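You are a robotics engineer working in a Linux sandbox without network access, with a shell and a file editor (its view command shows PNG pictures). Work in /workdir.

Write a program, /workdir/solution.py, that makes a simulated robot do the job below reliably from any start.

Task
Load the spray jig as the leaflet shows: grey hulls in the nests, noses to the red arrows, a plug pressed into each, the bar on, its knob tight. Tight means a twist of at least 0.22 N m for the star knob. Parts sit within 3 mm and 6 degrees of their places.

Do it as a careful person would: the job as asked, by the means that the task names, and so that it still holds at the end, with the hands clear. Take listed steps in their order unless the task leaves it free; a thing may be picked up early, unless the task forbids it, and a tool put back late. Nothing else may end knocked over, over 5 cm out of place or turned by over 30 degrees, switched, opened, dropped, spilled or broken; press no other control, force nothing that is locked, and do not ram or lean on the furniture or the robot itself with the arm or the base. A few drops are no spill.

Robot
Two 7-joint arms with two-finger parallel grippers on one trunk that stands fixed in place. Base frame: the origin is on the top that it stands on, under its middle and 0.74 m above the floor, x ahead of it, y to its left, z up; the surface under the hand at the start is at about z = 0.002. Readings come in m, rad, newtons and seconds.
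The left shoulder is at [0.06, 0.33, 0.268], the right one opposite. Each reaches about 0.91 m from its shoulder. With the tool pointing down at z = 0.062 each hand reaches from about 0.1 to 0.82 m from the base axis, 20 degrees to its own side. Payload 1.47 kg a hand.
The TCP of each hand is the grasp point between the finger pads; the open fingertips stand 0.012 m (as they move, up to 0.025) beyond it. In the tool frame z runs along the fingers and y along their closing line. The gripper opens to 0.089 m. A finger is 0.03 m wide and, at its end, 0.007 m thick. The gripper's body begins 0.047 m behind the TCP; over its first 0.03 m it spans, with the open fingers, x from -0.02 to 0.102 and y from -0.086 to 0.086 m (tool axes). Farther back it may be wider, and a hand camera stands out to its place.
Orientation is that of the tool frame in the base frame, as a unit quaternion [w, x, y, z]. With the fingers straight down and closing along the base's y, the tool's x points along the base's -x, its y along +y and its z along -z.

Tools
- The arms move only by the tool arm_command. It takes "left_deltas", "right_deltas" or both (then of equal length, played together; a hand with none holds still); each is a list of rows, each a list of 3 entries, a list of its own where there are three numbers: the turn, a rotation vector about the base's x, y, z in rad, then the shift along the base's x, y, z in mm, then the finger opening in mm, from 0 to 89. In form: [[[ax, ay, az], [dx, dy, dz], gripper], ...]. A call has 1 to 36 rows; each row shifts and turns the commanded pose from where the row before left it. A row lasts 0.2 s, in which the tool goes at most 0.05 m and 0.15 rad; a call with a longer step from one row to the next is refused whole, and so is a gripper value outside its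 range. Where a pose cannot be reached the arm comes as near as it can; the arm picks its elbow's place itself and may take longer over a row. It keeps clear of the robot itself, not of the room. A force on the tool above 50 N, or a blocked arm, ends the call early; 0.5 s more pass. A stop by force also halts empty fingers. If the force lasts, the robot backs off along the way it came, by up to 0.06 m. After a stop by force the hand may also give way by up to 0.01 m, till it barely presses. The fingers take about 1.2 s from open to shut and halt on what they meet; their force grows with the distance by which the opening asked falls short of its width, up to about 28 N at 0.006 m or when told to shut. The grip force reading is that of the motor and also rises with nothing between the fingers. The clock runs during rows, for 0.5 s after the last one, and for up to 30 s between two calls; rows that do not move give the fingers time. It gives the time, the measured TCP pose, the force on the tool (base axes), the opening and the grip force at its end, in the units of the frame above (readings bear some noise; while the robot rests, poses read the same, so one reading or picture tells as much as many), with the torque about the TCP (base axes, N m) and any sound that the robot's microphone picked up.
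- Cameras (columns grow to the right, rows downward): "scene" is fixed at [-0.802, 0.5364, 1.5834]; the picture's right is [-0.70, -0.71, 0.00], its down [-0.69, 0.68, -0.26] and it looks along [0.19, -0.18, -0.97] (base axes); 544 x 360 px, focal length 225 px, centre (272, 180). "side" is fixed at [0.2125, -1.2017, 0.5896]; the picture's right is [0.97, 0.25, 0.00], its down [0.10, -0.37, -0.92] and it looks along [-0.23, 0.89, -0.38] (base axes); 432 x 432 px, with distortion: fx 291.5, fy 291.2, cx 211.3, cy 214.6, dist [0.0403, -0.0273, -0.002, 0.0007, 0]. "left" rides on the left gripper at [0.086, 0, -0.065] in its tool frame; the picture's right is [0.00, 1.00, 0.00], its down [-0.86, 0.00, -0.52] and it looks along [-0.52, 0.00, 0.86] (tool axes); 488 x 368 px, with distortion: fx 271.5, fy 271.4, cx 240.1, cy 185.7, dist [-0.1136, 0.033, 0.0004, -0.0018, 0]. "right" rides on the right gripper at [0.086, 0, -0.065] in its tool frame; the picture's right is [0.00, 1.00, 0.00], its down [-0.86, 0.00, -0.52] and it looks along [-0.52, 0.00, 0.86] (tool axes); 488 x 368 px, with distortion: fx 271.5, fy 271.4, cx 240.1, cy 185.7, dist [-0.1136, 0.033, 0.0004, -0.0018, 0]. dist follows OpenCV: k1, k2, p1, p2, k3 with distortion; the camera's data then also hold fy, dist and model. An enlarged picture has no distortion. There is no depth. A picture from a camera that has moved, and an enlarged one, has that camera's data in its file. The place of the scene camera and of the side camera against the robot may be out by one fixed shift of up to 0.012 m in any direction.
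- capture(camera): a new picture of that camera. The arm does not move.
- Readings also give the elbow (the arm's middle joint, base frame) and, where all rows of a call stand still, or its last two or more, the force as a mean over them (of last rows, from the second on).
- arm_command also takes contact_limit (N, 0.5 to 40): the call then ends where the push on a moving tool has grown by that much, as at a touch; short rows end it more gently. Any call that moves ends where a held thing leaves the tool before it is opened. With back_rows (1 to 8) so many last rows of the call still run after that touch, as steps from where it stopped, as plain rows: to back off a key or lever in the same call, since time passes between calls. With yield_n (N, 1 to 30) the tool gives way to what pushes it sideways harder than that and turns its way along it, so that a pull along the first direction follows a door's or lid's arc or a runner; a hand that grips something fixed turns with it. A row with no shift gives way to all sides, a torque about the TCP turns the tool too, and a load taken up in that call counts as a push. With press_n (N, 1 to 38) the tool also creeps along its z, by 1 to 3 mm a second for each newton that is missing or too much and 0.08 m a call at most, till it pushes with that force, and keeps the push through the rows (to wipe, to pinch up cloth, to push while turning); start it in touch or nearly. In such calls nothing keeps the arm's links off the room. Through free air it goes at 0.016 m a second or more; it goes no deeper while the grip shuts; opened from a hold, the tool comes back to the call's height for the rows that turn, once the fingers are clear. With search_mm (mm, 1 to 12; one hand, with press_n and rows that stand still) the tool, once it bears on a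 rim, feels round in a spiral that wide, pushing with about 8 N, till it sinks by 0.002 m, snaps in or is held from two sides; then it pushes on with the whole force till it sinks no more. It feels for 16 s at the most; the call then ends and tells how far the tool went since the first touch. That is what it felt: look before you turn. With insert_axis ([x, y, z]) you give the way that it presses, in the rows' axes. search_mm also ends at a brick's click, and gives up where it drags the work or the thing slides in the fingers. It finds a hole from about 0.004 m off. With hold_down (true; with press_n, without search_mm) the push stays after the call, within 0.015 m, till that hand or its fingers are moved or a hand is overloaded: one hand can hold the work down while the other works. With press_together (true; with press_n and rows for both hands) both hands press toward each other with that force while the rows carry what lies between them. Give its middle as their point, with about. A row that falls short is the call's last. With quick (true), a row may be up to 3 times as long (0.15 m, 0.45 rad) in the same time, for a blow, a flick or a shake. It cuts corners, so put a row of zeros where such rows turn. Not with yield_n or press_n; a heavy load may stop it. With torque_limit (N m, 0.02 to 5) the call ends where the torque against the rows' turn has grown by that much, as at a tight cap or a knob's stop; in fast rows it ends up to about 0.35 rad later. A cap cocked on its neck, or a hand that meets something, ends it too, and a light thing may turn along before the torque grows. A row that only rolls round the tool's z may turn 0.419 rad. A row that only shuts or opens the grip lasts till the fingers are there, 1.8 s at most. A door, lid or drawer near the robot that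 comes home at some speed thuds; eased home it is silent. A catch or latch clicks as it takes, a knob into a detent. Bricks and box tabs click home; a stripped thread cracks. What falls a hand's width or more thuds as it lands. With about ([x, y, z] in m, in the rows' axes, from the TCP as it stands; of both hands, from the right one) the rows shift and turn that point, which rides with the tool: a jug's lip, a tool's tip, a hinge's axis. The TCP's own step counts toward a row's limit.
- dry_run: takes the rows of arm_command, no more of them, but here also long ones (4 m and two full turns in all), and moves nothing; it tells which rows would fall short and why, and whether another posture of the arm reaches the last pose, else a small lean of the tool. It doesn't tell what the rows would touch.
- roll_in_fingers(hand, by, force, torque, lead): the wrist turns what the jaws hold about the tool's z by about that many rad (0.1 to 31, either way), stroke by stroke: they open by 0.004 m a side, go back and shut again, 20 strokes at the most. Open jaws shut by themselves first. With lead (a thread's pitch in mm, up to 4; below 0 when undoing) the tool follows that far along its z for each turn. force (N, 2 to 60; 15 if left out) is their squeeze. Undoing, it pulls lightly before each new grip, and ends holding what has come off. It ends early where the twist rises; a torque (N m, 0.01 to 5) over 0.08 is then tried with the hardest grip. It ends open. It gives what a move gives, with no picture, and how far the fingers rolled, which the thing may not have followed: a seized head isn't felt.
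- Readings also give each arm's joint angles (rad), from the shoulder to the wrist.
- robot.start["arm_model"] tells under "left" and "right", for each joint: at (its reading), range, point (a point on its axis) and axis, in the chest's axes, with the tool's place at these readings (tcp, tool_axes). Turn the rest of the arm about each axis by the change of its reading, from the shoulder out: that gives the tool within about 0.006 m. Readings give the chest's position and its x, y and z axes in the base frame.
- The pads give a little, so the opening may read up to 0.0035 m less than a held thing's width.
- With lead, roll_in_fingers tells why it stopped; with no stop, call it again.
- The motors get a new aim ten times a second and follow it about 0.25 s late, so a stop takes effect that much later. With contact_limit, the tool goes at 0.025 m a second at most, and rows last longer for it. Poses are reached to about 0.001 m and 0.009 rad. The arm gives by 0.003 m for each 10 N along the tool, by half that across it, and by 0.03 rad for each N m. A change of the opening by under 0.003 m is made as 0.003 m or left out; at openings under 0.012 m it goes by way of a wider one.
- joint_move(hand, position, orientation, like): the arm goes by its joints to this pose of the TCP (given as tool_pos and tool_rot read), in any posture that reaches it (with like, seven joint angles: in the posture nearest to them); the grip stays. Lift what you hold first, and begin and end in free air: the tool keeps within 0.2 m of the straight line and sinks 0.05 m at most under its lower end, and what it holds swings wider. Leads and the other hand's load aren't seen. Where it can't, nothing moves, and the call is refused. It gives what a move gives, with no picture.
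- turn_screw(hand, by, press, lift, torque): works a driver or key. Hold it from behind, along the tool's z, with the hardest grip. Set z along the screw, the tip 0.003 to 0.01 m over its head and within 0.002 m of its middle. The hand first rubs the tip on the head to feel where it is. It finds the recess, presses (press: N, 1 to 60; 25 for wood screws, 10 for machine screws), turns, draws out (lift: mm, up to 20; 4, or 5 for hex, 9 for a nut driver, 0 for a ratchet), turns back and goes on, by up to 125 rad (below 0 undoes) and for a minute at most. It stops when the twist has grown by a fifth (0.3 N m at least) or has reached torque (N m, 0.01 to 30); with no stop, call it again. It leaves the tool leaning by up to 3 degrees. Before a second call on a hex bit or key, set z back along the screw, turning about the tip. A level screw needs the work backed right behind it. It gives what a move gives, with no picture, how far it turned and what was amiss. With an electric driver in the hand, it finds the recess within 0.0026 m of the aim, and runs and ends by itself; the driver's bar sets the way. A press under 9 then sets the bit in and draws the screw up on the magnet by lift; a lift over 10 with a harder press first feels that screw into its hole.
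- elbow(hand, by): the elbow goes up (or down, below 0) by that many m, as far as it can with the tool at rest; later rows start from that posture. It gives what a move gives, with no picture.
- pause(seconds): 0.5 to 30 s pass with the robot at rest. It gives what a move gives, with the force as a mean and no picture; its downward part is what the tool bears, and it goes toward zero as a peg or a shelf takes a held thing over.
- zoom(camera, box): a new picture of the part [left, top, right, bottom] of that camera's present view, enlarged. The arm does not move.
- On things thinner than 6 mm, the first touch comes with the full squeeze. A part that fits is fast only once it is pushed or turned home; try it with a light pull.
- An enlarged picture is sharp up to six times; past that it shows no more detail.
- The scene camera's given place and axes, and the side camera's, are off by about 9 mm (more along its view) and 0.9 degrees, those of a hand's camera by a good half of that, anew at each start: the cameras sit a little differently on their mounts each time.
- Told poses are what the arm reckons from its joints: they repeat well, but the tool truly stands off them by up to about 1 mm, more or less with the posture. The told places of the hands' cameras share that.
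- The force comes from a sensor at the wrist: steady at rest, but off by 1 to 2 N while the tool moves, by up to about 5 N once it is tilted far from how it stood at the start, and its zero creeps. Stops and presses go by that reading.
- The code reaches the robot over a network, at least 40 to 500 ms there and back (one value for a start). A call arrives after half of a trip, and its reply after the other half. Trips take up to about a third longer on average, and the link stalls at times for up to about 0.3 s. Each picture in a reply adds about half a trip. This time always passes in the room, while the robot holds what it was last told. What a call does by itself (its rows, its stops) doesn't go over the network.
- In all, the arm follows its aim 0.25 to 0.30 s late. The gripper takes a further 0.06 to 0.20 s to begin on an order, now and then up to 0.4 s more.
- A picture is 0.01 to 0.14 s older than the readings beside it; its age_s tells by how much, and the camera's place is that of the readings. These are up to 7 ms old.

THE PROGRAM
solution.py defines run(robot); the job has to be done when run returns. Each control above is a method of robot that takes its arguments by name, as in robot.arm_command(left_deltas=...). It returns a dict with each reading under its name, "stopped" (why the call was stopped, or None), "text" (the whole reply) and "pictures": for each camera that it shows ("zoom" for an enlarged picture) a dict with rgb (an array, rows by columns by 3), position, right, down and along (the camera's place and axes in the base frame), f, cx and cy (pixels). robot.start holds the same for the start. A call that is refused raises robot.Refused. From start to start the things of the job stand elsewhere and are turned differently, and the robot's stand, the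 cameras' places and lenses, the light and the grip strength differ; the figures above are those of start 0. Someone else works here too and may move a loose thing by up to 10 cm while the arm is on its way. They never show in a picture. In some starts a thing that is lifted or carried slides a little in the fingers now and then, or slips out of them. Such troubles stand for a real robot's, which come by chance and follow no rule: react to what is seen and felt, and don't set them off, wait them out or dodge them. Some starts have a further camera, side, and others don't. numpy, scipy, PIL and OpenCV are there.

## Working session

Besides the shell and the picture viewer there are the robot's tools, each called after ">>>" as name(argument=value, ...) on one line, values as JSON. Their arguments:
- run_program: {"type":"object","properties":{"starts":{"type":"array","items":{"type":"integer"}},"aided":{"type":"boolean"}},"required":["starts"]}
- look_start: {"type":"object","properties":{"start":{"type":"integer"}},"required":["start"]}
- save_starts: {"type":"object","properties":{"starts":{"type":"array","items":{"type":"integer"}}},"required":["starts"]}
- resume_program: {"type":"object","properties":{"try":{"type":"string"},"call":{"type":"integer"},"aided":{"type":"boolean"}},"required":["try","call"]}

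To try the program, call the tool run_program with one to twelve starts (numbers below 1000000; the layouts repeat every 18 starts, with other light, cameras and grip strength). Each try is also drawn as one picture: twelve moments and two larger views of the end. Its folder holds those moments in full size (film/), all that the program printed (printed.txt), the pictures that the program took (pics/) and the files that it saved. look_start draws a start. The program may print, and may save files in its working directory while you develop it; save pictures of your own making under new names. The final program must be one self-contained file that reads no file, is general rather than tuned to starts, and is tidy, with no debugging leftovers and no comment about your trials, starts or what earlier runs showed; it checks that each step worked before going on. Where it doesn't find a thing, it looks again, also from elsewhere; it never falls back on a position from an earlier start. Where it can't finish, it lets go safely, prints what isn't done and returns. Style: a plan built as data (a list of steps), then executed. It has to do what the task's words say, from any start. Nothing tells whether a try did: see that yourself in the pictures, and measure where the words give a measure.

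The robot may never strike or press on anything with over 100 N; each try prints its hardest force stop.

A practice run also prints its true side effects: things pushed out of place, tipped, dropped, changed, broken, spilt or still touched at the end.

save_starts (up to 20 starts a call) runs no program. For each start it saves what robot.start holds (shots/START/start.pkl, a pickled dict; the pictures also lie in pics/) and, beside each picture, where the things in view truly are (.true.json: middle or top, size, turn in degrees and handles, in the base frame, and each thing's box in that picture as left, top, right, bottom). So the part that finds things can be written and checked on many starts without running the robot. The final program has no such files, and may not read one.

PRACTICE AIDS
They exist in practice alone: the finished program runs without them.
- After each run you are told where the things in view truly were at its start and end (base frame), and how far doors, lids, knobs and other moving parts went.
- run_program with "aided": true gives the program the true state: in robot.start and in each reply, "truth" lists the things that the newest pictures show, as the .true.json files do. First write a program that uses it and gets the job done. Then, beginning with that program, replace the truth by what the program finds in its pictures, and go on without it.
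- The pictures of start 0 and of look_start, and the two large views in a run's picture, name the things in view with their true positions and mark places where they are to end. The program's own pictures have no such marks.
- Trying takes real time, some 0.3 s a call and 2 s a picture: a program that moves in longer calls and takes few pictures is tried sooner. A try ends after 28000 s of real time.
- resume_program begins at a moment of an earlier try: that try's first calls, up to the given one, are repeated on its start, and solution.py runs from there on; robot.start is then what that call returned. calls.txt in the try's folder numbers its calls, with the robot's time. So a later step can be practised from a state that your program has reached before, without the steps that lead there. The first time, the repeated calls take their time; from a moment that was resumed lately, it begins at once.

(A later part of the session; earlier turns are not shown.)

>>> run_program(starts=[26,28,29,32,33,34,35,37], aided=true)

```text
start 26: the program ran to its end; ended at 642 s after 283 calls; force stops 0; side effects: none; picture: runs/031_start26/film.png
truly, at the start (base frame, m): primed hull middle [0.473, 0.425, 0.017], turned -72.0 degrees; primed hull middle [0.497, 0.346, 0.017], turned -77.0 degrees; primed hull middle [0.432, -0.316, 0.017], turned 85.0 degrees; primed hull middle [0.421, -0.397, 0.017], turned -99.0 degrees; clamp bar middle [0.48, -0.011, 0.008], turned -94.0 degrees; masking plug middle [0.358, 0.391, 0.015], turned -74.0 degrees; masking plug middle [0.382, 0.312, 0.015], turned -74.0 degrees; masking plug middle [0.313, -0.3, 0.015], turned -97.0 degrees; masking plug middle [0.302, -0.381, 0.015], turned -97.0 degrees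; star knob middle [0.159, -0.034, 0.011], turned 150.0 degrees; leaflet middle [0.639, -0.009, 0.133], turned -90.0 degrees; blue kitting tray middle [0.442, 0.373, 0.007], turned -74.0 degrees; blue kitting tray middle [0.382, -0.35, 0.007], turned -97.0 degrees
truly, at the end (base frame, m): primed hull middle [0.369, 0.057, 0.021], turned -90.0 degrees; primed hull middle [0.369, 0.13, 0.021], turned -90.0 degrees; primed hull middle [0.369, -0.037, 0.021], turned -90.0 degrees; primed hull middle [0.369, -0.11, 0.021], turned -90.0 degrees; clamp bar middle [0.366, 0.01, 0.048], turned -90.0 degrees; masking plug middle [0.365, 0.13, 0.033], turned -105.0 degrees; masking plug middle [0.365, -0.037, 0.033], turned -67.0 degrees; masking plug middle [0.365, -0.11, 0.033], turned -60.0 degrees; star knob middle [0.365, 0.01, 0.065], turned 150.0 degrees; blue kitting tray middle [0.382, -0.35, 0.007], turned -97.0 degrees; blue kitting tray middle [0.442, 0.373, 0.007], turned -74.0 degrees; shipping label middle [0.259, -0.71, 0.075], turned -90.0 degrees; label feeder middle [0.285, -0.71, 0.038], turned -90.0 degrees; green model box middle [0.074, -0.67, 0.021], turned -2.0 degrees
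 END real 623s cpu 16s robot 642s calls 283 pics 95

start 28: the program ran to its end; ended at 546 s after 262 calls; force stops 0; side effects: none; picture: runs/031_start28/film.png
truly, at the start (base frame, m): primed hull middle [0.387, 0.362, 0.017], turned -72.0 degrees; primed hull middle [0.409, 0.283, 0.017], turned -77.0 degrees; primed hull middle [0.352, -0.315, 0.017], turned 97.0 degrees; primed hull middle [0.359, -0.397, 0.017], turned -87.0 degrees; clamp bar middle [0.484, -0.024, 0.008], turned -92.0 degrees; masking plug middle [0.24, -0.407, 0.015], turned -85.0 degrees; star knob middle [0.239, 0.006, 0.012], turned 32.0 degrees; leaflet middle [0.642, -0.041, 0.133], turned -91.0 degrees; blue kitting tray middle [0.355, 0.31, 0.007], turned -74.0 degrees; blue kitting tray middle [0.311, -0.36, 0.007], turned -85.0 degrees
truly, at the end (base frame, m): primed hull middle [0.369, 0.007, 0.021], turned -90.0 degrees; primed hull middle [0.369, 0.08, 0.021], turned -90.0 degrees; primed hull middle [0.368, -0.087, 0.021], turned -90.0 degrees; primed hull middle [0.368, -0.161, 0.021], turned -90.0 degrees; clamp bar middle [0.365, -0.041, 0.048], turned -90.0 degrees; masking plug middle [0.365, 0.007, 0.033], turned -144.0 degrees; masking plug middle [0.365, 0.08, 0.033], turned -74.0 degrees; masking plug middle [0.364, -0.087, 0.033], turned -55.0 degrees; masking plug middle [0.364, -0.161, 0.033], turned -26.0 degrees; star knob middle [0.365, -0.04, 0.065], turned 34.0 degrees; blue kitting tray middle [0.355, 0.31, 0.007], turned -74.0 degrees; blue kitting tray middle [0.311, -0.36, 0.007], turned -85.0 degrees; shipping label middle [0.259, -0.76, 0.075], turned -90.0 degrees; label feeder middle [0.285, -0.76, 0.038],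 turned -90.0 degrees; green model box middle [0.074, -0.72, 0.021], turned -2.0 degrees
 END real 546s cpu 14s robot 546s calls 262 pics 87

start 29: the program ran to its end; ended at 656 s after 310 calls; force stops 0; side effects: none; picture: runs/031_start29/film.png
truly, at the start (base frame, m): primed hull middle [0.336, 0.397, 0.017], turned -105.0 degrees; primed hull middle [0.313, 0.319, 0.017], turned -110.0 degrees; primed hull middle [0.445, -0.335, 0.017], turned 70.0 degrees; primed hull middle [0.415, -0.411, 0.017], turned -114.0 degrees; clamp bar middle [0.501, 0.068, 0.008], turned -95.0 degrees; masking plug middle [0.334, -0.29, 0.015], turned -112.0 degrees; masking plug middle [0.303, -0.366, 0.015], turned -112.0 degrees; star knob middle [0.179, -0.23, 0.011], turned 5.0 degrees; blue kitting tray middle [0.388, -0.356, 0.007], turned -112.0 degrees; leaflet middle [0.648, 0.01, 0.133], turned -90.0 degrees; blue kitting tray middle [0.281, 0.371, 0.007], turned -107.0 degrees
truly, at the end (base frame, m): primed hull middle [0.369, 0.13, 0.021], turned -90.0 degrees; primed hull middle [0.369, 0.057, 0.021], turned -90.0 degrees; primed hull middle [0.368, -0.036, 0.021], turned -90.0 degrees; primed hull middle [0.368, -0.11, 0.021], turned -90.0 degrees; clamp bar middle [0.365, 0.009, 0.048], turned -90.0 degrees; masking plug middle [0.364, -0.036, 0.033], turned -82.0 degrees; masking plug middle [0.364, -0.11, 0.033], turned -82.0 degrees; star knob middle [0.365, 0.01, 0.065], turned -28.0 degrees; blue kitting tray middle [0.388, -0.356, 0.007], turned -112.0 degrees; blue kitting tray middle [0.281, 0.371, 0.007], turned -107.0 degrees; shipping label middle [0.259, -0.71, 0.075], turned -90.0 degrees; label feeder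 middle [0.285, -0.71, 0.038], turned -90.0 degrees; green model box middle [0.074, -0.67, 0.021], turned -2.0 degrees
 END real 609s cpu 20s robot 656s calls 310 pics 96

start 32: the program ran to its end; ended at 646 s after 266 calls; force stops 0; side effects: none; picture: runs/031_start32/film.png
truly, at the start (base frame, m): primed hull middle [0.483, 0.363, 0.017], turned -73.0 degrees; primed hull middle [0.504, 0.284, 0.017], turned -78.0 degrees; primed hull middle [0.329, -0.331, 0.017], turned 108.0 degrees; primed hull middle [0.352, -0.409, 0.017], turned -76.0 degrees; clamp bar middle [0.506, -0.027, 0.008], turned -90.0 degrees; masking plug middle [0.367, 0.332, 0.015], turned -75.0 degrees; masking plug middle [0.388, 0.253, 0.015], turned -75.0 degrees; masking plug middle [0.214, -0.364, 0.015], turned -74.0 degrees; masking plug middle [0.237, -0.443, 0.015], turned -74.0 degrees; star knob middle [0.164, -0.175, 0.011], turned 143.0 degrees; leaflet middle [0.648, -0.04, 0.133], turned -90.0 degrees; blue kitting tray middle [0.297, -0.383, 0.007], turned -74.0 degrees; blue kitting tray middle [0.45, 0.312, 0.007], turned -75.0 degrees
truly, at the end (base frame, m): primed hull middle [0.369, 0.007, 0.021], turned -90.0 degrees; primed hull middle [0.369, 0.079, 0.021], turned -90.0 degrees; primed hull middle [0.368, -0.159, 0.021], turned -90.0 degrees; primed hull middle [0.369, -0.087, 0.021], turned -90.0 degrees; clamp bar middle [0.365, -0.04, 0.048], turned -90.0 degrees; masking plug middle [0.364, -0.159, 0.033], turned -135.0 degrees; masking plug middle [0.365, 0.007, 0.033], turned -135.0 degrees; masking plug middle [0.365, 0.079, 0.033], turned -15.0 degrees; masking plug middle [0.365, -0.087, 0.033], turned 4.0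 degrees; star knob middle [0.365, -0.04, 0.065], turned 152.0 degrees; blue kitting tray middle [0.297, -0.382, 0.007], turned -74.0 degrees; blue kitting tray middle [0.45, 0.312, 0.007], turned -75.0 degrees; shipping label middle [0.259, -0.76, 0.075], turned -90.0 degrees; label feeder middle [0.285, -0.76, 0.038], turned -90.0 degrees; green model box middle [0.074, -0.72, 0.021], turned -2.0 degrees
 END real 616s cpu 15s robot 646s calls 266 pics 88

start 33: the program ran to its end; ended at 556 s after 274 calls; force stops 0; side effects: none; picture: runs/031_start33/film.png
truly, at the start (base frame, m): primed hull middle [0.323, 0.361, 0.017], turned -59.0 degrees; primed hull middle [0.363, 0.289, 0.017], turned -64.0 degrees; primed hull middle [0.313, -0.334, 0.017], turned 94.0 degrees; primed hull middle [0.316, -0.416, 0.017], turned -90.0 degrees; clamp bar middle [0.481, -0.068, 0.008], turned 101.0 degrees; masking plug middle [0.258, 0.231, 0.015], turned -61.0 degrees; masking plug middle [0.193, -0.338, 0.015], turned -88.0 degrees; masking plug middle [0.196, -0.42, 0.015], turned -88.0 degrees; star knob middle [0.247, -0.221, 0.012], turned -116.0 degrees; leaflet middle [0.644, -0.036, 0.133], turned -88.0 degrees; blue kitting tray middle [0.269, -0.377, 0.007], turned -88.0 degrees; blue kitting tray middle [0.303, 0.303, 0.007], turned -61.0 degrees
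truly, at the end (base frame, m): primed hull middle [0.369, 0.005, 0.021], turned -90.0 degrees; primed hull middle [0.369, 0.081, 0.021], turned -90.0 degrees; primed hull middle [0.369, -0.159, 0.021], turned -90.0 degrees; primed hull middle [0.368, -0.086, 0.021], turned -90.0 degrees; clamp bar middle [0.365, -0.041, 0.048], turned 90.0 degrees; masking plug middle [0.365, -0.159, 0.033], turned -91.0 degrees; masking plug middle [0.365, 0.005, 0.033], turned -28.0 degrees; masking plug middle [0.364, -0.086, 0.033], turned -28.0 degrees; star knob middle [0.365, -0.04, 0.065], turned -147.0 degrees; blue kitting tray middle [0.303, 0.303, 0.007], turned -61.0 degrees; blue kitting tray middle [0.269, -0.377, 0.007], turned -88.0 degrees; shipping label middle [0.259, -0.76, 0.075], turned -90.0 degrees; label feeder middle [0.285, -0.76, 0.038], turned -90.0 degrees; green model box middle [0.074, -0.72, 0.021], turned -2.0 degrees
 END real 543s cpu 15s robot 555s calls 274 pics 86

start 34: the program ran to its end; ended at 535 s after 271 calls; force stops 0; side effects: none; picture: runs/031_start34/film.png
truly, at the start (base frame, m): primed hull middle [0.356, 0.379, 0.017], turned -67.0 degrees; primed hull middle [0.386, 0.303, 0.017], turned -72.0 degrees; primed hull middle [0.467, -0.321, 0.017], turned 93.0 degrees; primed hull middle [0.468, -0.403, 0.017], turned -91.0 degrees; clamp bar middle [0.479, -0.062, 0.008], turned -92.0 degrees; masking plug middle [0.244, 0.336, 0.015], turned -69.0 degrees; masking plug middle [0.274, 0.259, 0.015], turned -69.0 degrees; masking plug middle [0.347, -0.322, 0.015], turned -89.0 degrees; masking plug middle [0.348, -0.404, 0.015], turned -89.0 degrees; star knob middle [0.18, 0.094, 0.011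], turned -95.0 degrees; blue kitting tray middle [0.422, -0.362, 0.007], turned -89.0 degrees; leaflet middle [0.637, -0.01, 0.133], turned -89.0 degrees; blue kitting tray middle [0.329, 0.325, 0.007], turned -69.0 degrees
truly, at the end (base frame, m): primed hull middle [0.369, 0.007, 0.021], turned -90.0 degrees; primed hull middle [0.369, 0.08, 0.021], turned -90.0 degrees; primed hull middle [0.368, -0.087, 0.021], turned -90.0 degrees; primed hull middle [0.368, -0.161, 0.021], turned -90.0 degrees; clamp bar middle [0.365, -0.041, 0.048], turned -90.0 degrees; masking plug middle [0.364, -0.087, 0.033], turned -55.0 degrees; masking plug middle [0.364, -0.161, 0.033], turned -59.0 degrees; star knob middle [0.365, -0.04, 0.065], turned -147.0 degrees; blue kitting tray middle [0.329, 0.325, 0.007], turned -69.0 degrees; blue kitting tray middle [0.422, -0.362, 0.007], turned -89.0 degrees; shipping label middle [0.259, -0.76, 0.075], turned -90.0 degrees; label feeder middle [0.285, -0.76, 0.038], turned -90.0 degrees; green model box middle [0.074, -0.72, 0.021], turned -2.0 degrees
 END real 521s cpu 13s robot 535s calls 271 pics 88

start 35: the program ran to its end; ended at 656 s after 261 calls; force stops 0; side effects: none; picture: runs/031_start35/film.png
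truly, at the start (base frame, m): primed hull middle [0.302, 0.467, 0.017], turned -60.0 degrees; primed hull middle [0.34, 0.395, 0.017], turned -65.0 degrees; primed hull middle [0.416, -0.267, 0.017], turned 90.0 degrees; primed hull middle [0.413, -0.349, 0.017], turned -94.0 degrees; clamp bar middle [0.493, 0.087, 0.008], turned -83.0 degrees; masking plug middle [0.234, 0.339, 0.015], turned -62.0 degrees; masking plug middle [0.296, -0.263, 0.015], turned -92.0 degrees; masking plug middle [0.293, -0.345, 0.015], turned -92.0 degrees; star knob middle [0.229, 0.202, 0.012], turned 82.0 degrees; blue kitting tray middle [0.281, 0.41, 0.007], turned -62.0 degrees; leaflet middle [0.648, 0.028, 0.133], turned -90.0 degrees; blue kitting tray middle [0.37, -0.307, 0.007], turned -92.0 degrees
truly, at the end (base frame, m): primed hull middle [0.369, 0.106, 0.021], turned -90.0 degrees; primed hull middle [0.369, 0.18, 0.021], turned -90.0 degrees; primed hull middle [0.369, 0.013, 0.021], turned -90.0 degrees; primed hull middle [0.368, -0.061, 0.021], turned -90.0 degrees; clamp bar middle [0.365, 0.059, 0.048], turned -90.0 degrees; masking plug middle [0.365, 0.106, 0.033], turned -122.0 degrees; masking plug middle [0.365, 0.18, 0.033], turned -91.0 degrees; masking plug middle [0.364, -0.061, 0.033], turned -92.0 degrees; masking plug middle [0.365, 0.013, 0.033], turned -32.0 degrees; star knob middle [0.365, 0.06, 0.065], turned 33.0 degrees; blue kitting tray middle [0.37, -0.307, 0.007], turned -92.0 degrees; blue kitting tray middle [0.281, 0.41, 0.007], turned -62.0 degrees; shipping label middle [0.259, -0.66, 0.075], turned -90.0 degrees; label feeder middle [0.285, -0.66, 0.038], turned -90.0 degrees; green model box middle [0.074, -0.62, 0.021],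 turned -2.0 degrees
 END real 571s cpu 13s robot 655s calls 261 pics 86

start 37: the program ran to its end; ended at 660 s after 348 calls; force stops 0; side effects: none; picture: runs/031_start37/film.png
truly, at the start (base frame, m): primed hull middle [0.37, 0.366, 0.017], turned -111.0 degrees; primed hull middle [0.338, 0.291, 0.017], turned -116.0 degrees; primed hull middle [0.38, -0.288, 0.017], turned 103.0 degrees; primed hull middle [0.395, -0.369, 0.017], turned -81.0 degrees; clamp bar middle [0.455, -0.004, 0.008], turned -87.0 degrees; masking plug middle [0.259, 0.413, 0.015], turned -113.0 degrees; masking plug middle [0.227, 0.338, 0.015], turned -113.0 degrees; masking plug middle [0.262, -0.311, 0.015], turned -79.0 degrees; masking plug middle [0.277, -0.391, 0.015], turned -79.0 degrees; star knob middle [0.022, -0.182, 0.011], turned 49.0 degrees; leaflet middle [0.598, 0.01, 0.133], turned -90.0 degrees; blue kitting tray middle [0.343, -0.337, 0.007], turned -79.0 degrees; blue kitting tray middle [0.312, 0.346, 0.007], turned -113.0 degrees
truly, at the end (base frame, m): primed hull middle [0.319, 0.13, 0.021], turned -90.0 degrees; primed hull middle [0.319, 0.057, 0.021], turned -90.0 degrees; primed hull middle [0.318, -0.037, 0.021], turned -90.0 degrees; primed hull middle [0.319, -0.111, 0.021], turned -90.0 degrees; clamp bar middle [0.315, 0.009, 0.048], turned -90.0 degrees; masking plug middle [0.315, 0.057, 0.033], turned 154.0 degrees; masking plug middle [0.315, 0.13, 0.033], turned -143.0 degrees; masking plug middle [0.314, -0.037, 0.033], turned -19.0 degrees; masking plug middle [0.315, -0.111, 0.033], turned -22.0 degrees; star knob middle [0.315, 0.01, 0.065], turned -88.0 degrees; blue kitting tray middle [0.343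, -0.337, 0.007], turned -79.0 degrees; blue kitting tray middle [0.312, 0.346, 0.007], turned -113.0 degrees; shipping label middle [0.209, -0.71, 0.075], turned -90.0 degrees; label feeder middle [0.235, -0.71, 0.038], turned -90.0 degrees
 END real 646s cpu 30s robot 660s calls 348 pics 106
```

```bash
cd /workdir && ./S 031 | grep -v "^ END"; grep -h -E "PROD" runs/031*/dev.txt | tr -s ' ' | sed 's/PROD//' | tr '\n' ';'; echo; grep -E "RESOLVE|SETDOWN|REFUSED" runs/031*/dev.txt | sed -E 's/ +/ /g; s/up\([^)]*\) //; s/runs.031_//' | cut -c1-200; grep -E "rolled" runs/031*/dev.txt | sed -E 's/runs.031_//; s/\/dev.txt: +#[0-9]+//; s/roll<[^ ]*//; s/ q\[[^]]*\] E\[[^]]*\]//; s/the twist at the wrist rose to the torque asked for/STOP/; s/ +/ /g' | cut -c1-170
```

```text
== runs/031_start26  END real 623s cpu 16s robot 642s calls 283 pics 95
hull in nest 1: the hull is not where it was seen
hull in nest 4: the hull is not where it was seen
plug in hull 4: the plug is not where it was seen
   SLID 1
== runs/031_start28  END real 546s cpu 14s robot 546s calls 262 pics 87
plug in hull 2: the plug is not where it was seen
== runs/031_start29  END real 609s cpu 20s robot 656s calls 310 pics 96
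knob tight: the left arm can't get there
knob tight: the knob is not where it was seen
== runs/031_start32  END real 616s cpu 15s robot 646s calls 266 pics 88
plug in hull 3: the plug is not where it was seen
   SLID 1
== runs/031_start33  END real 543s cpu 15s robot 555s calls 274 pics 86
== runs/031_start34  END real 521s cpu 13s robot 535s calls 271 pics 88
== runs/031_start35  END real 571s cpu 13s robot 655s calls 261 pics 86
hull in nest 4: the hull is not where it was seen
   SLID 4
== runs/031_start37  END real 646s cpu 30s robot 660s calls 348 pics 106
hull in nest 3: the hull is not where it was seen
hull in nest 4: the hull slipped out of the fingers
knob tight: the knob has to be set down and taken anew
knob tight: the knob has to be set down and taken anew
   SLID 4
  1.0 snap ;  0.7 snap ;  0.5 snap ;  0.2 snap ;  -0.1 ;  -0.8 snap ;  -0.5 snap ;  -0.0 snap ;  -0.2 snap ;  -1.5 ;  0.7 snap ;  0.8 snap ;  0.6 snap ;  0.5 snap ;  -0.2 ;  0.7 snap ;  -0.8 snap ;  -0.7 snap ;  1.0 snap ;  -1.2 ;  -0.2 snap ;  0.6 snap ;  -0.1 snap ;  0.4 snap ;  -0.5 ;  0.7 snap ;  0.5 snap ;  0.7 snap ;  0.6 snap ;  -0.1 ;  0.3 snap ;  0.2 snap ;  -0.1 snap ;  -0.1 snap ;  -0.5 ;  0.1 snap ;  0.2 snap ;  -0.3 snap ;  -0.4 snap ;  -0.3 ;
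start29/dev.txt: #254 joint_move REFUSED it found no way there; nothing moved
start29/dev.txt: #256 joint_move REFUSED it found no way there; nothing moved
start29/dev.txt: #258 joint_move REFUSED it found no way there; nothing moved
start29/dev.txt: #260 joint_move REFUSED it found no way there; nothing moved
start29/dev.txt: #262 joint_move REFUSED it found no way there; nothing moved
start29/dev.txt: #264 joint_move REFUSED it found no way there; nothing moved
start29/dev.txt: #266 joint_move REFUSED it found no way there; nothing moved
start29/dev.txt: #268 joint_move REFUSED it found no way there; nothing moved
start29/dev.txt: RESOLVE knob x3 rough [ 208. -150. 18.] -> [207.2 -149.1 -0.2] yaw 4.2 tilt 0 | true [0.207, -0.149, 0.011] yaw 4.0 tilt 0 err [ 0.2 -0.1 -0.7] cpu 4
start33/dev.txt: #158 joint_move REFUSED it found no way there; nothing moved
start33/dev.txt: #160 joint_move REFUSED it found no way there; nothing moved
start33/dev.txt: #162 joint_move REFUSED it found no way there; nothing moved
start33/dev.txt: #164 joint_move REFUSED it found no way there; nothing moved
start33/dev.txt: #166 joint_move REFUSED it found no way there; nothing moved
start33/dev.txt: #168 joint_move REFUSED it found no way there; nothing moved
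start33/dev.txt: #170 joint_move REFUSED it found no way there; nothing moved
start33/dev.txt: #172 joint_move REFUSED it found no way there; nothing moved
start37/dev.txt: RESOLVE hull x3 rough [ 399. -372. 18.] -> [403.4 -368.8 5.9] yaw -167.6 tilt 0 | true [0.407, -0.368, 0.017] yaw -78.0 tilt 0 err [ 0.3 0.1 -0.3] cpu 3
start37/dev.txt: #124 joint_move REFUSED it found no way there; nothing moved
start37/dev.txt: #126 joint_move REFUSED it found no way there; nothing moved
start37/dev.txt: #128 joint_move REFUSED it found no way there; nothing moved
start37/dev.txt: #130 joint_move REFUSED it found no way there; nothing moved
start37/dev.txt: #132 joint_move REFUSED it found no way there; nothing moved
start37/dev.txt: #134 joint_move REFUSED it found no way there; nothing moved
start37/dev.txt: #136 joint_move REFUSED it found no way there; nothing moved
start37/dev.txt: #138 joint_move REFUSED it found no way there; nothing moved
start37/dev.txt: #165 joint_move REFUSED it found no way there; nothing moved
start37/dev.txt: #167 joint_move REFUSED it found no way there; nothing moved
start37/dev.txt: #169 joint_move REFUSED it found no way there; nothing moved
start37/dev.txt: #171 joint_move REFUSED it found no way there; nothing moved
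start37/dev.txt: #173 joint_move REFUSED it found no way there; nothing moved
start37/dev.txt: #175 joint_move REFUSED it found no way there; nothing moved
start37/dev.txt: #177 joint_move REFUSED it found no way there; nothing moved
start37/dev.txt: #179 joint_move REFUSED it found no way there; nothing moved
start37/dev.txt: SETDOWN [374.3 -369.9 3.1] yaw -60.1 tilt 0 att [180. -22. 0.]
start37/dev.txt: RESOLVE knob x3 rough [ 374. -369. 18.] -> [376.3 -370.2 6.1] yaw 1.3 tilt 6 | true [0.375, -0.37, 0.016] yaw -60.0 tilt 0 err [0.3 0.1 0.5] cpu 4
start37/dev.txt: SETDOWN [314.2 -389.9 3.1] yaw -60.0 tilt 0 att [120. -5. 0.]
start37/dev.txt: RESOLVE knob x3 rough [ 314. -388. 18.] -> [314.7 -389.3 5.6] yaw -0.8 tilt 0 | true [0.315, -0.389, 0.016] yaw -120.0 tilt 0 err [-0.3 -0.3 0.1] cpu 4
start26 517s l [365. 9.5 92.7] [-20.5 -1.1 -0. ] F[0.0, 0.3, -0.2] w48.4 {'fingers rolled': 18.151, 'strokes': 7}
start26 583s l [365.5 9.9 90.6] [-30.4 -0.5 -0.5] F[0.0, 0.7, -0.3] w48.4 {'fingers rolled': 15.882, 'strokes': 6}
start26 618s l [365.4 9.8 89. ] [153.3 0.7 0.5] F[-0.1, 0.7, -0.3] w48.4 STOP {'fingers rolled': 4.102, 'strokes': 4}
start26 630s l [365.7 9.5 88.9] [151.2 0.7 0.3] F[0.0, 0.6, -0.2] w48.4 STOP {'fingers rolled': 0.017, 'strokes': 2}
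start28 422s r [365.4 -41.2 92.5] [70.1 0.1 0.4] F[0.2, -0.5, -0.2] w48.5 {'fingers rolled': 18.675, 'strokes': 7}
start28 486s r [365.2 -41.4 89.1] [70. -0.1 0.1] F[0.0, -0.3, -0.1] w48.5 {'fingers rolled': 15.708, 'strokes': 6}
start28 522s r [365.5 -41.3 87.8] [-85.1 0.5 -0.1] F[-0.1, 0.0, -0.2] w48.5 STOP {'fingers rolled': 3.578, 'strokes': 4}
start28 535s r [365.5 -41.1 87.6] [-85.7 0.5 -0.1] F[-0.1, -0.2, -0.3] w48.5 STOP {'fingers rolled': 0.0, 'strokes': 2}
start29 530s l [364.4 9.8 91.4] [-20.9 0.6 0.3] F[-0.2, -0.3, -0.1] w48.3 {'fingers rolled': 18.151, 'strokes': 7}
start29 596s l [364.7 10. 87.8] [-61.1 0.6 -0.2] F[-0.1, -0.5, -0.3] w48.3 {'fingers rolled': 16.406, 'strokes': 6}
start29 631s l [365.3 9.1 87.5] [94.3 -0.7 0.6] F[-0.1, -0.1, -0.3] w48.3 STOP {'fingers rolled': 3.176, 'strokes': 4}
start29 644s l [365.2 9.2 87.4] [92.8 -0.7 0.4] F[0.1, 0.0, -0.1] w48.3 STOP {'fingers rolled': 0.017, 'strokes': 2}
start32 519s l [365.4 -39.3 91.6] [-30.5 0. -0.8] F[-0.4, 0.1, 0.0] w48.3 {'fingers rolled': 18.326, 'strokes': 7}
start32 585s l [365.5 -40.8 88.9] [-60.4 -0.1 -0.7] F[-0.8, -0.2, 0.4] w48.3 {'fingers rolled': 16.232, 'strokes': 6}
start32 620s l [365.5 -39.6 88.4] [94.1 1.1 0.7] F[-0.5, -0.2, 0.3] w48.3 STOP {'fingers rolled': 3.194, 'strokes': 4}
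start32 633s l [365.5 -39.4 88.2] [92.3 1.1 0.5] F[-0.6, -0.3, 0.3] w48.3 STOP {'fingers rolled': 0.017, 'strokes': 2}
start33 434s l [364.7 -40. 92.8] [-30.1 -0.5 -0.4] F[-0.1, 0.0, 0.5] w48.2 {'fingers rolled': 18.326, 'strokes': 7}
start33 498s l [364.6 -39.5 89.6] [-60.4 -0.4 -0.5] F[-0.1, -0.3, 0.6] w48.2 {'fingers rolled': 16.232, 'strokes': 6}
start33 533s l [364.9 -39.8 88.1] [94.6 0.4 -0.1] F[-0.3, -0.6, 0.5] w48.2 STOP {'fingers rolled': 3.194, 'strokes': 4}
start33 546s l [364.8 -39.7 88. ] [93.8 0.2 -0.1] F[0.1, -0.2, 0.2] w48.2 STOP {'fingers rolled': 0.017, 'strokes': 2}
start34 416s l [365. -39.9 92. ] [-30.6 -0.2 0.1] F[0.5, -0.2, -0.1] w48.3 {'fingers rolled': 18.326, 'strokes': 7}
start34 479s l [365.1 -40. 89.1] [-60.1 -0.8 0.7] F[0.3, -0.2, 0.2] w48.3 {'fingers rolled': 16.232, 'strokes': 6}
start34 513s l [364.8 -40.4 88.4] [95.4 0.3 -0.9] F[0.2, 0.0, 0.1] w48.3 STOP {'fingers rolled': 3.194, 'strokes': 4}
start34 526s l [364.9 -40.2 88.3] [93.8 0.4 -0.8] F[0.2, -0.2, 0.4] w48.3 STOP {'fingers rolled': 0.017, 'strokes': 2}
start35 525s r [365.5 60.8 99.8] [70.1 1.3 0.2] F[-0.1, 0.6, 0.5] w48.1 {'fingers rolled': 18.675, 'strokes': 7}
start35 591s r [365.8 61. 97.2] [69.5 1.1 0.4] F[0.2, 0.5, 0.5] w48.1 {'fingers rolled': 15.708, 'strokes': 6}
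start35 627s r [365.3 59.9 96.3] [-86.1 -1.5 -0.1] F[-0.1, 0.6, 0.7] w48.1 STOP {'fingers rolled': 3.421, 'strokes': 4}
start35 640s r [365.2 60.3 96.2] [-87.1 -1.5 -0. ] F[0.0, 0.6, 0.5] w48.1 STOP {'fingers rolled': 0.017, 'strokes': 2}
start37 537s r [314.7 9.7 89.7] [79.7 0.5 0.3] F[-0.4, -0.1, 0.3] w48.3 {'fingers rolled': 18.5, 'strokes': 7}
start37 602s r [314.2 9.6 85.9] [79.6 -0.2 0.1] F[-0.6, -0.3, 0.4] w48.3 {'fingers rolled': 15.708, 'strokes': 6}
start37 638s r [314.7 9.9 85.3] [-145.7 0.5 0. ] F[-0.4, 0.1, 0.1] w48.3 STOP {'fingers rolled': 3.578, 'strokes': 4}
start37 650s r [314.8 10. 85.2] [-147.2 0.6 -0.1] F[-0.8, 0.2, 0.1] w48.3 STOP {'fingers rolled': 0.0, 'strokes': 2}
```

```bash
cd /workdir && for x in "29 254" "33 158" "37 124" "37 165"; do set -- $x; n=$(grep -n "#$2 joint_move" runs/031_start$1/dev.txt | cut -d: -f1); echo "== $x"; sed -n "$((n-4)),$((n+3))p;$((n+14)),$((n+18))p" runs/031_start$1/dev.txt | grep -v "sight\|fit " | sed -E 's/ +/ /g; s/ F\[[^]]*\]//' | cut -c1-200; grep -E "^ *$2[ :.]" runs/031_start$1/calls.txt | cut -c1-330; done; sed -n 120,126p runs/031_start37/calls.txt | cut -c1-300
```

```text
== 29 254
 #252 pic83 l look<look_at<overlook<lookouts 
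 CHOOSE left [179.0 -227.2 3.2] yaw 8.7 up(0.0,0.0,1.00) cost 0.0 att [129. 0. 0.] w 34+16 cpu 0.2
 #253 395s l set_fingers<pick<load<screw_knob [156.9 21.5 243.6] [175.5 23.2 -0.1] q[ 1.46 -0.59 0.06 2.58 -0.41 1.13 1.6 ] E[ 43 448 541] w49.6 
 #254 joint_move REFUSED it found no way there; nothing moved
 #255 398s l swing<travel<pick<load [330.1 180.5 100.9] [150.9 0. 0.1] q[ 0.51 -0.33 -0.01 2.78 -0. 0.69 -0. ] E[ 21 352 562] w49.6 
 #256 joint_move REFUSED it found no way there; nothing moved
 #257 400s l follow<rise_or_fall<travel<pick [330.1 180.2 120.2] [150.9 -0.1 0. ] q[ 0.51 -0.38 -0. 2.76 -0. 0.77 0. ] E[ 7 360 559] w49.6 
 #268 joint_move REFUSED it found no way there; nothing moved
knob tight: the left arm can't get there
 #269 411s l swing<travel<park<use [349.9 440.6 250.3] [-159.1 -0.1 0.1] q[-0.35 -0.57 -0.01 2.49 -0. 1.22 0. ] E[-47 292 543] w49.6 
 #270 414s r swing<travel<look_at<overlook [ 186.4 -282.5 243.4] [-79.1 22.9 -0. ] q[-0.3 -1.27 -0.03 2.84 0.33 1.76 -2.03] E[-194 -254 404] w0.0 
 #271 pic84 r look<look_at<overlook<lookouts 
254 398.5 s joint_move
== 33 158
 #155 226s l swing<travel<look_at<overlook [260.9 316.4 242.2] [175.4 23. 0. ] q[ 0.06 -1.58 0. 3.02 0.01 1.31 -0.02] E[-233 347 316] w0.0 
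 #156 pic55 l look<look_at<overlook<lookouts 
 #157 229s l swing<travel<park<use [349.9 390.7 249.8] [-168.2 -0.1 0.2] q[-0.2 -0.62 -0.01 2.53 -0. 1.24 0. ] E[-65 305 537] w0.0 
 #158 joint_move REFUSED it found no way there; nothing moved
 #159 231s r swing<travel<look_at<overlook [ 329.9 -179.8 102. ] [-151. -0.2 0.2] q[ 0.5 -0.33 0.01 2.78 0. 0.7 0. ] E[ 20 -351 562] w0.0 
 #160 joint_move REFUSED it found no way there; nothing moved
 #161 233s r follow<rise_or_fall<travel<look_at [ 330.2 -179.8 122.5] [-151. -0.1 0.1] q[ 0.5 -0.39 0.01 2.75 0. 0.78 0. ] E[ 5 -359 559] w0.0 
 #172 joint_move REFUSED it found no way there; nothing moved
 #173 241s r swing<travel<look_at<overlook [ 211.8 -334.6 253.4] [176.7 5. 0.2] q[-0.03 -1.37 0. 2.83 -0. 1.6 0.03] E[-217 -322 377] w0.0 
 #174 pic56 r look<look_at<overlook<lookouts 
158 231.1 s joint_move
== 37 124
 #122 172s r follow<rise_or_fall<rise<release [ 341.6 -110.7 99.8] [-179.8 -4.1 0.3] q[ 0.61 -0.12 0.03 2.57 0.06 0.75 0.6 ] E[ 74 -318 565] w61.2 
 #123 pic48 r look<nest_hull<achieve 
Done: hull in nest 4
 #124 joint_move REFUSED it found no way there; nothing moved
 #125 174s r swing<travel<look_at<overlook [ 330.7 -180.3 98.5] [-150.8 -0.2 -0.2] q[ 0.51 -0.32 -0. 2.78 0. 0.68 -0.01] E[ 24 -351 563] w60.8 
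 #126 joint_move REFUSED it found no way there; nothing moved
 #127 175s r follow<rise_or_fall<travel<look_at [ 329.6 -180.1 119.3] [-150.9 -0.2 -0.2] q[ 0.51 -0.38 -0. 2.76 0. 0.77 -0. ] E[ 8 -359 560] w61.2 
 #138 joint_move REFUSED it found no way there; nothing moved
 #139 184s r swing<travel<look_at<overlook [ 232.5 -389.4 242.2] [-122.6 23. 0.2] q[-0.87 -1.12 0.01 2.81 0.39 1.57 -1.89] E[ -95 -146 444] w60.8 
 #140 pic49 r look<look_at<overlook<lookouts 
124 173.5 s joint_move
== 37 165
 #163 220s r push<prod<press_plug<achieve [312.3 -38.5 66.4] [-130.8 -0.5 -0.1] q[ 0.82 0.03 0.03 2.54 0. 0.58 -0. ] E[ 100 -284 559] w0.0 
 #164 221s r follow<rise_or_fall<rise<prod [311.8 -39.1 101.1] [-130.8 -0.5 -0.1] q[ 0.82 -0.06 0.04 2.52 0.01 0.7 -0.01] E[ 81 -304 564] w0.0 
 PROD 0.1 snap 
Done: plug in hull 3
 #165 joint_move REFUSED it found no way there; nothing moved
 #166 222s r swing<travel<look_at<overlook [ 329.5 -180.4 102.4] [-150.8 -0. 0.1] q[ 0.51 -0.34 0. 2.78 -0. 0.7 -0. ] E[ 19 -353 562] w0.0 
 #167 joint_move REFUSED it found no way there; nothing moved
 #168 224s r follow<rise_or_fall<travel<look_at [ 329.9 -179.9 122.7] [-150.8 0.1 0. ] q[ 0.51 -0.39 0. 2.75 0. 0.78 -0. ] E[ 5 -360 559] w0.0 
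 #179 joint_move REFUSED it found no way there; nothing moved
 #180 233s r swing<travel<look_at<overlook [ 233.3 -389.3 243. ] [-122.7 22.8 -0. ] q[-0.87 -1.11 0.01 2.8 0.39 1.57 -1.89] E[ -94 -147 445] w0.0 
 #181 pic56 r look<look_at<overlook<lookouts 
165 233.2 s capture
120 169.0 s capture
121 170.1 s arm_command
122 171.7 s arm_command
123 171.8 s capture
124 173.5 s joint_move
125 175.0 s arm_command
126 175.9 s joint_move
```

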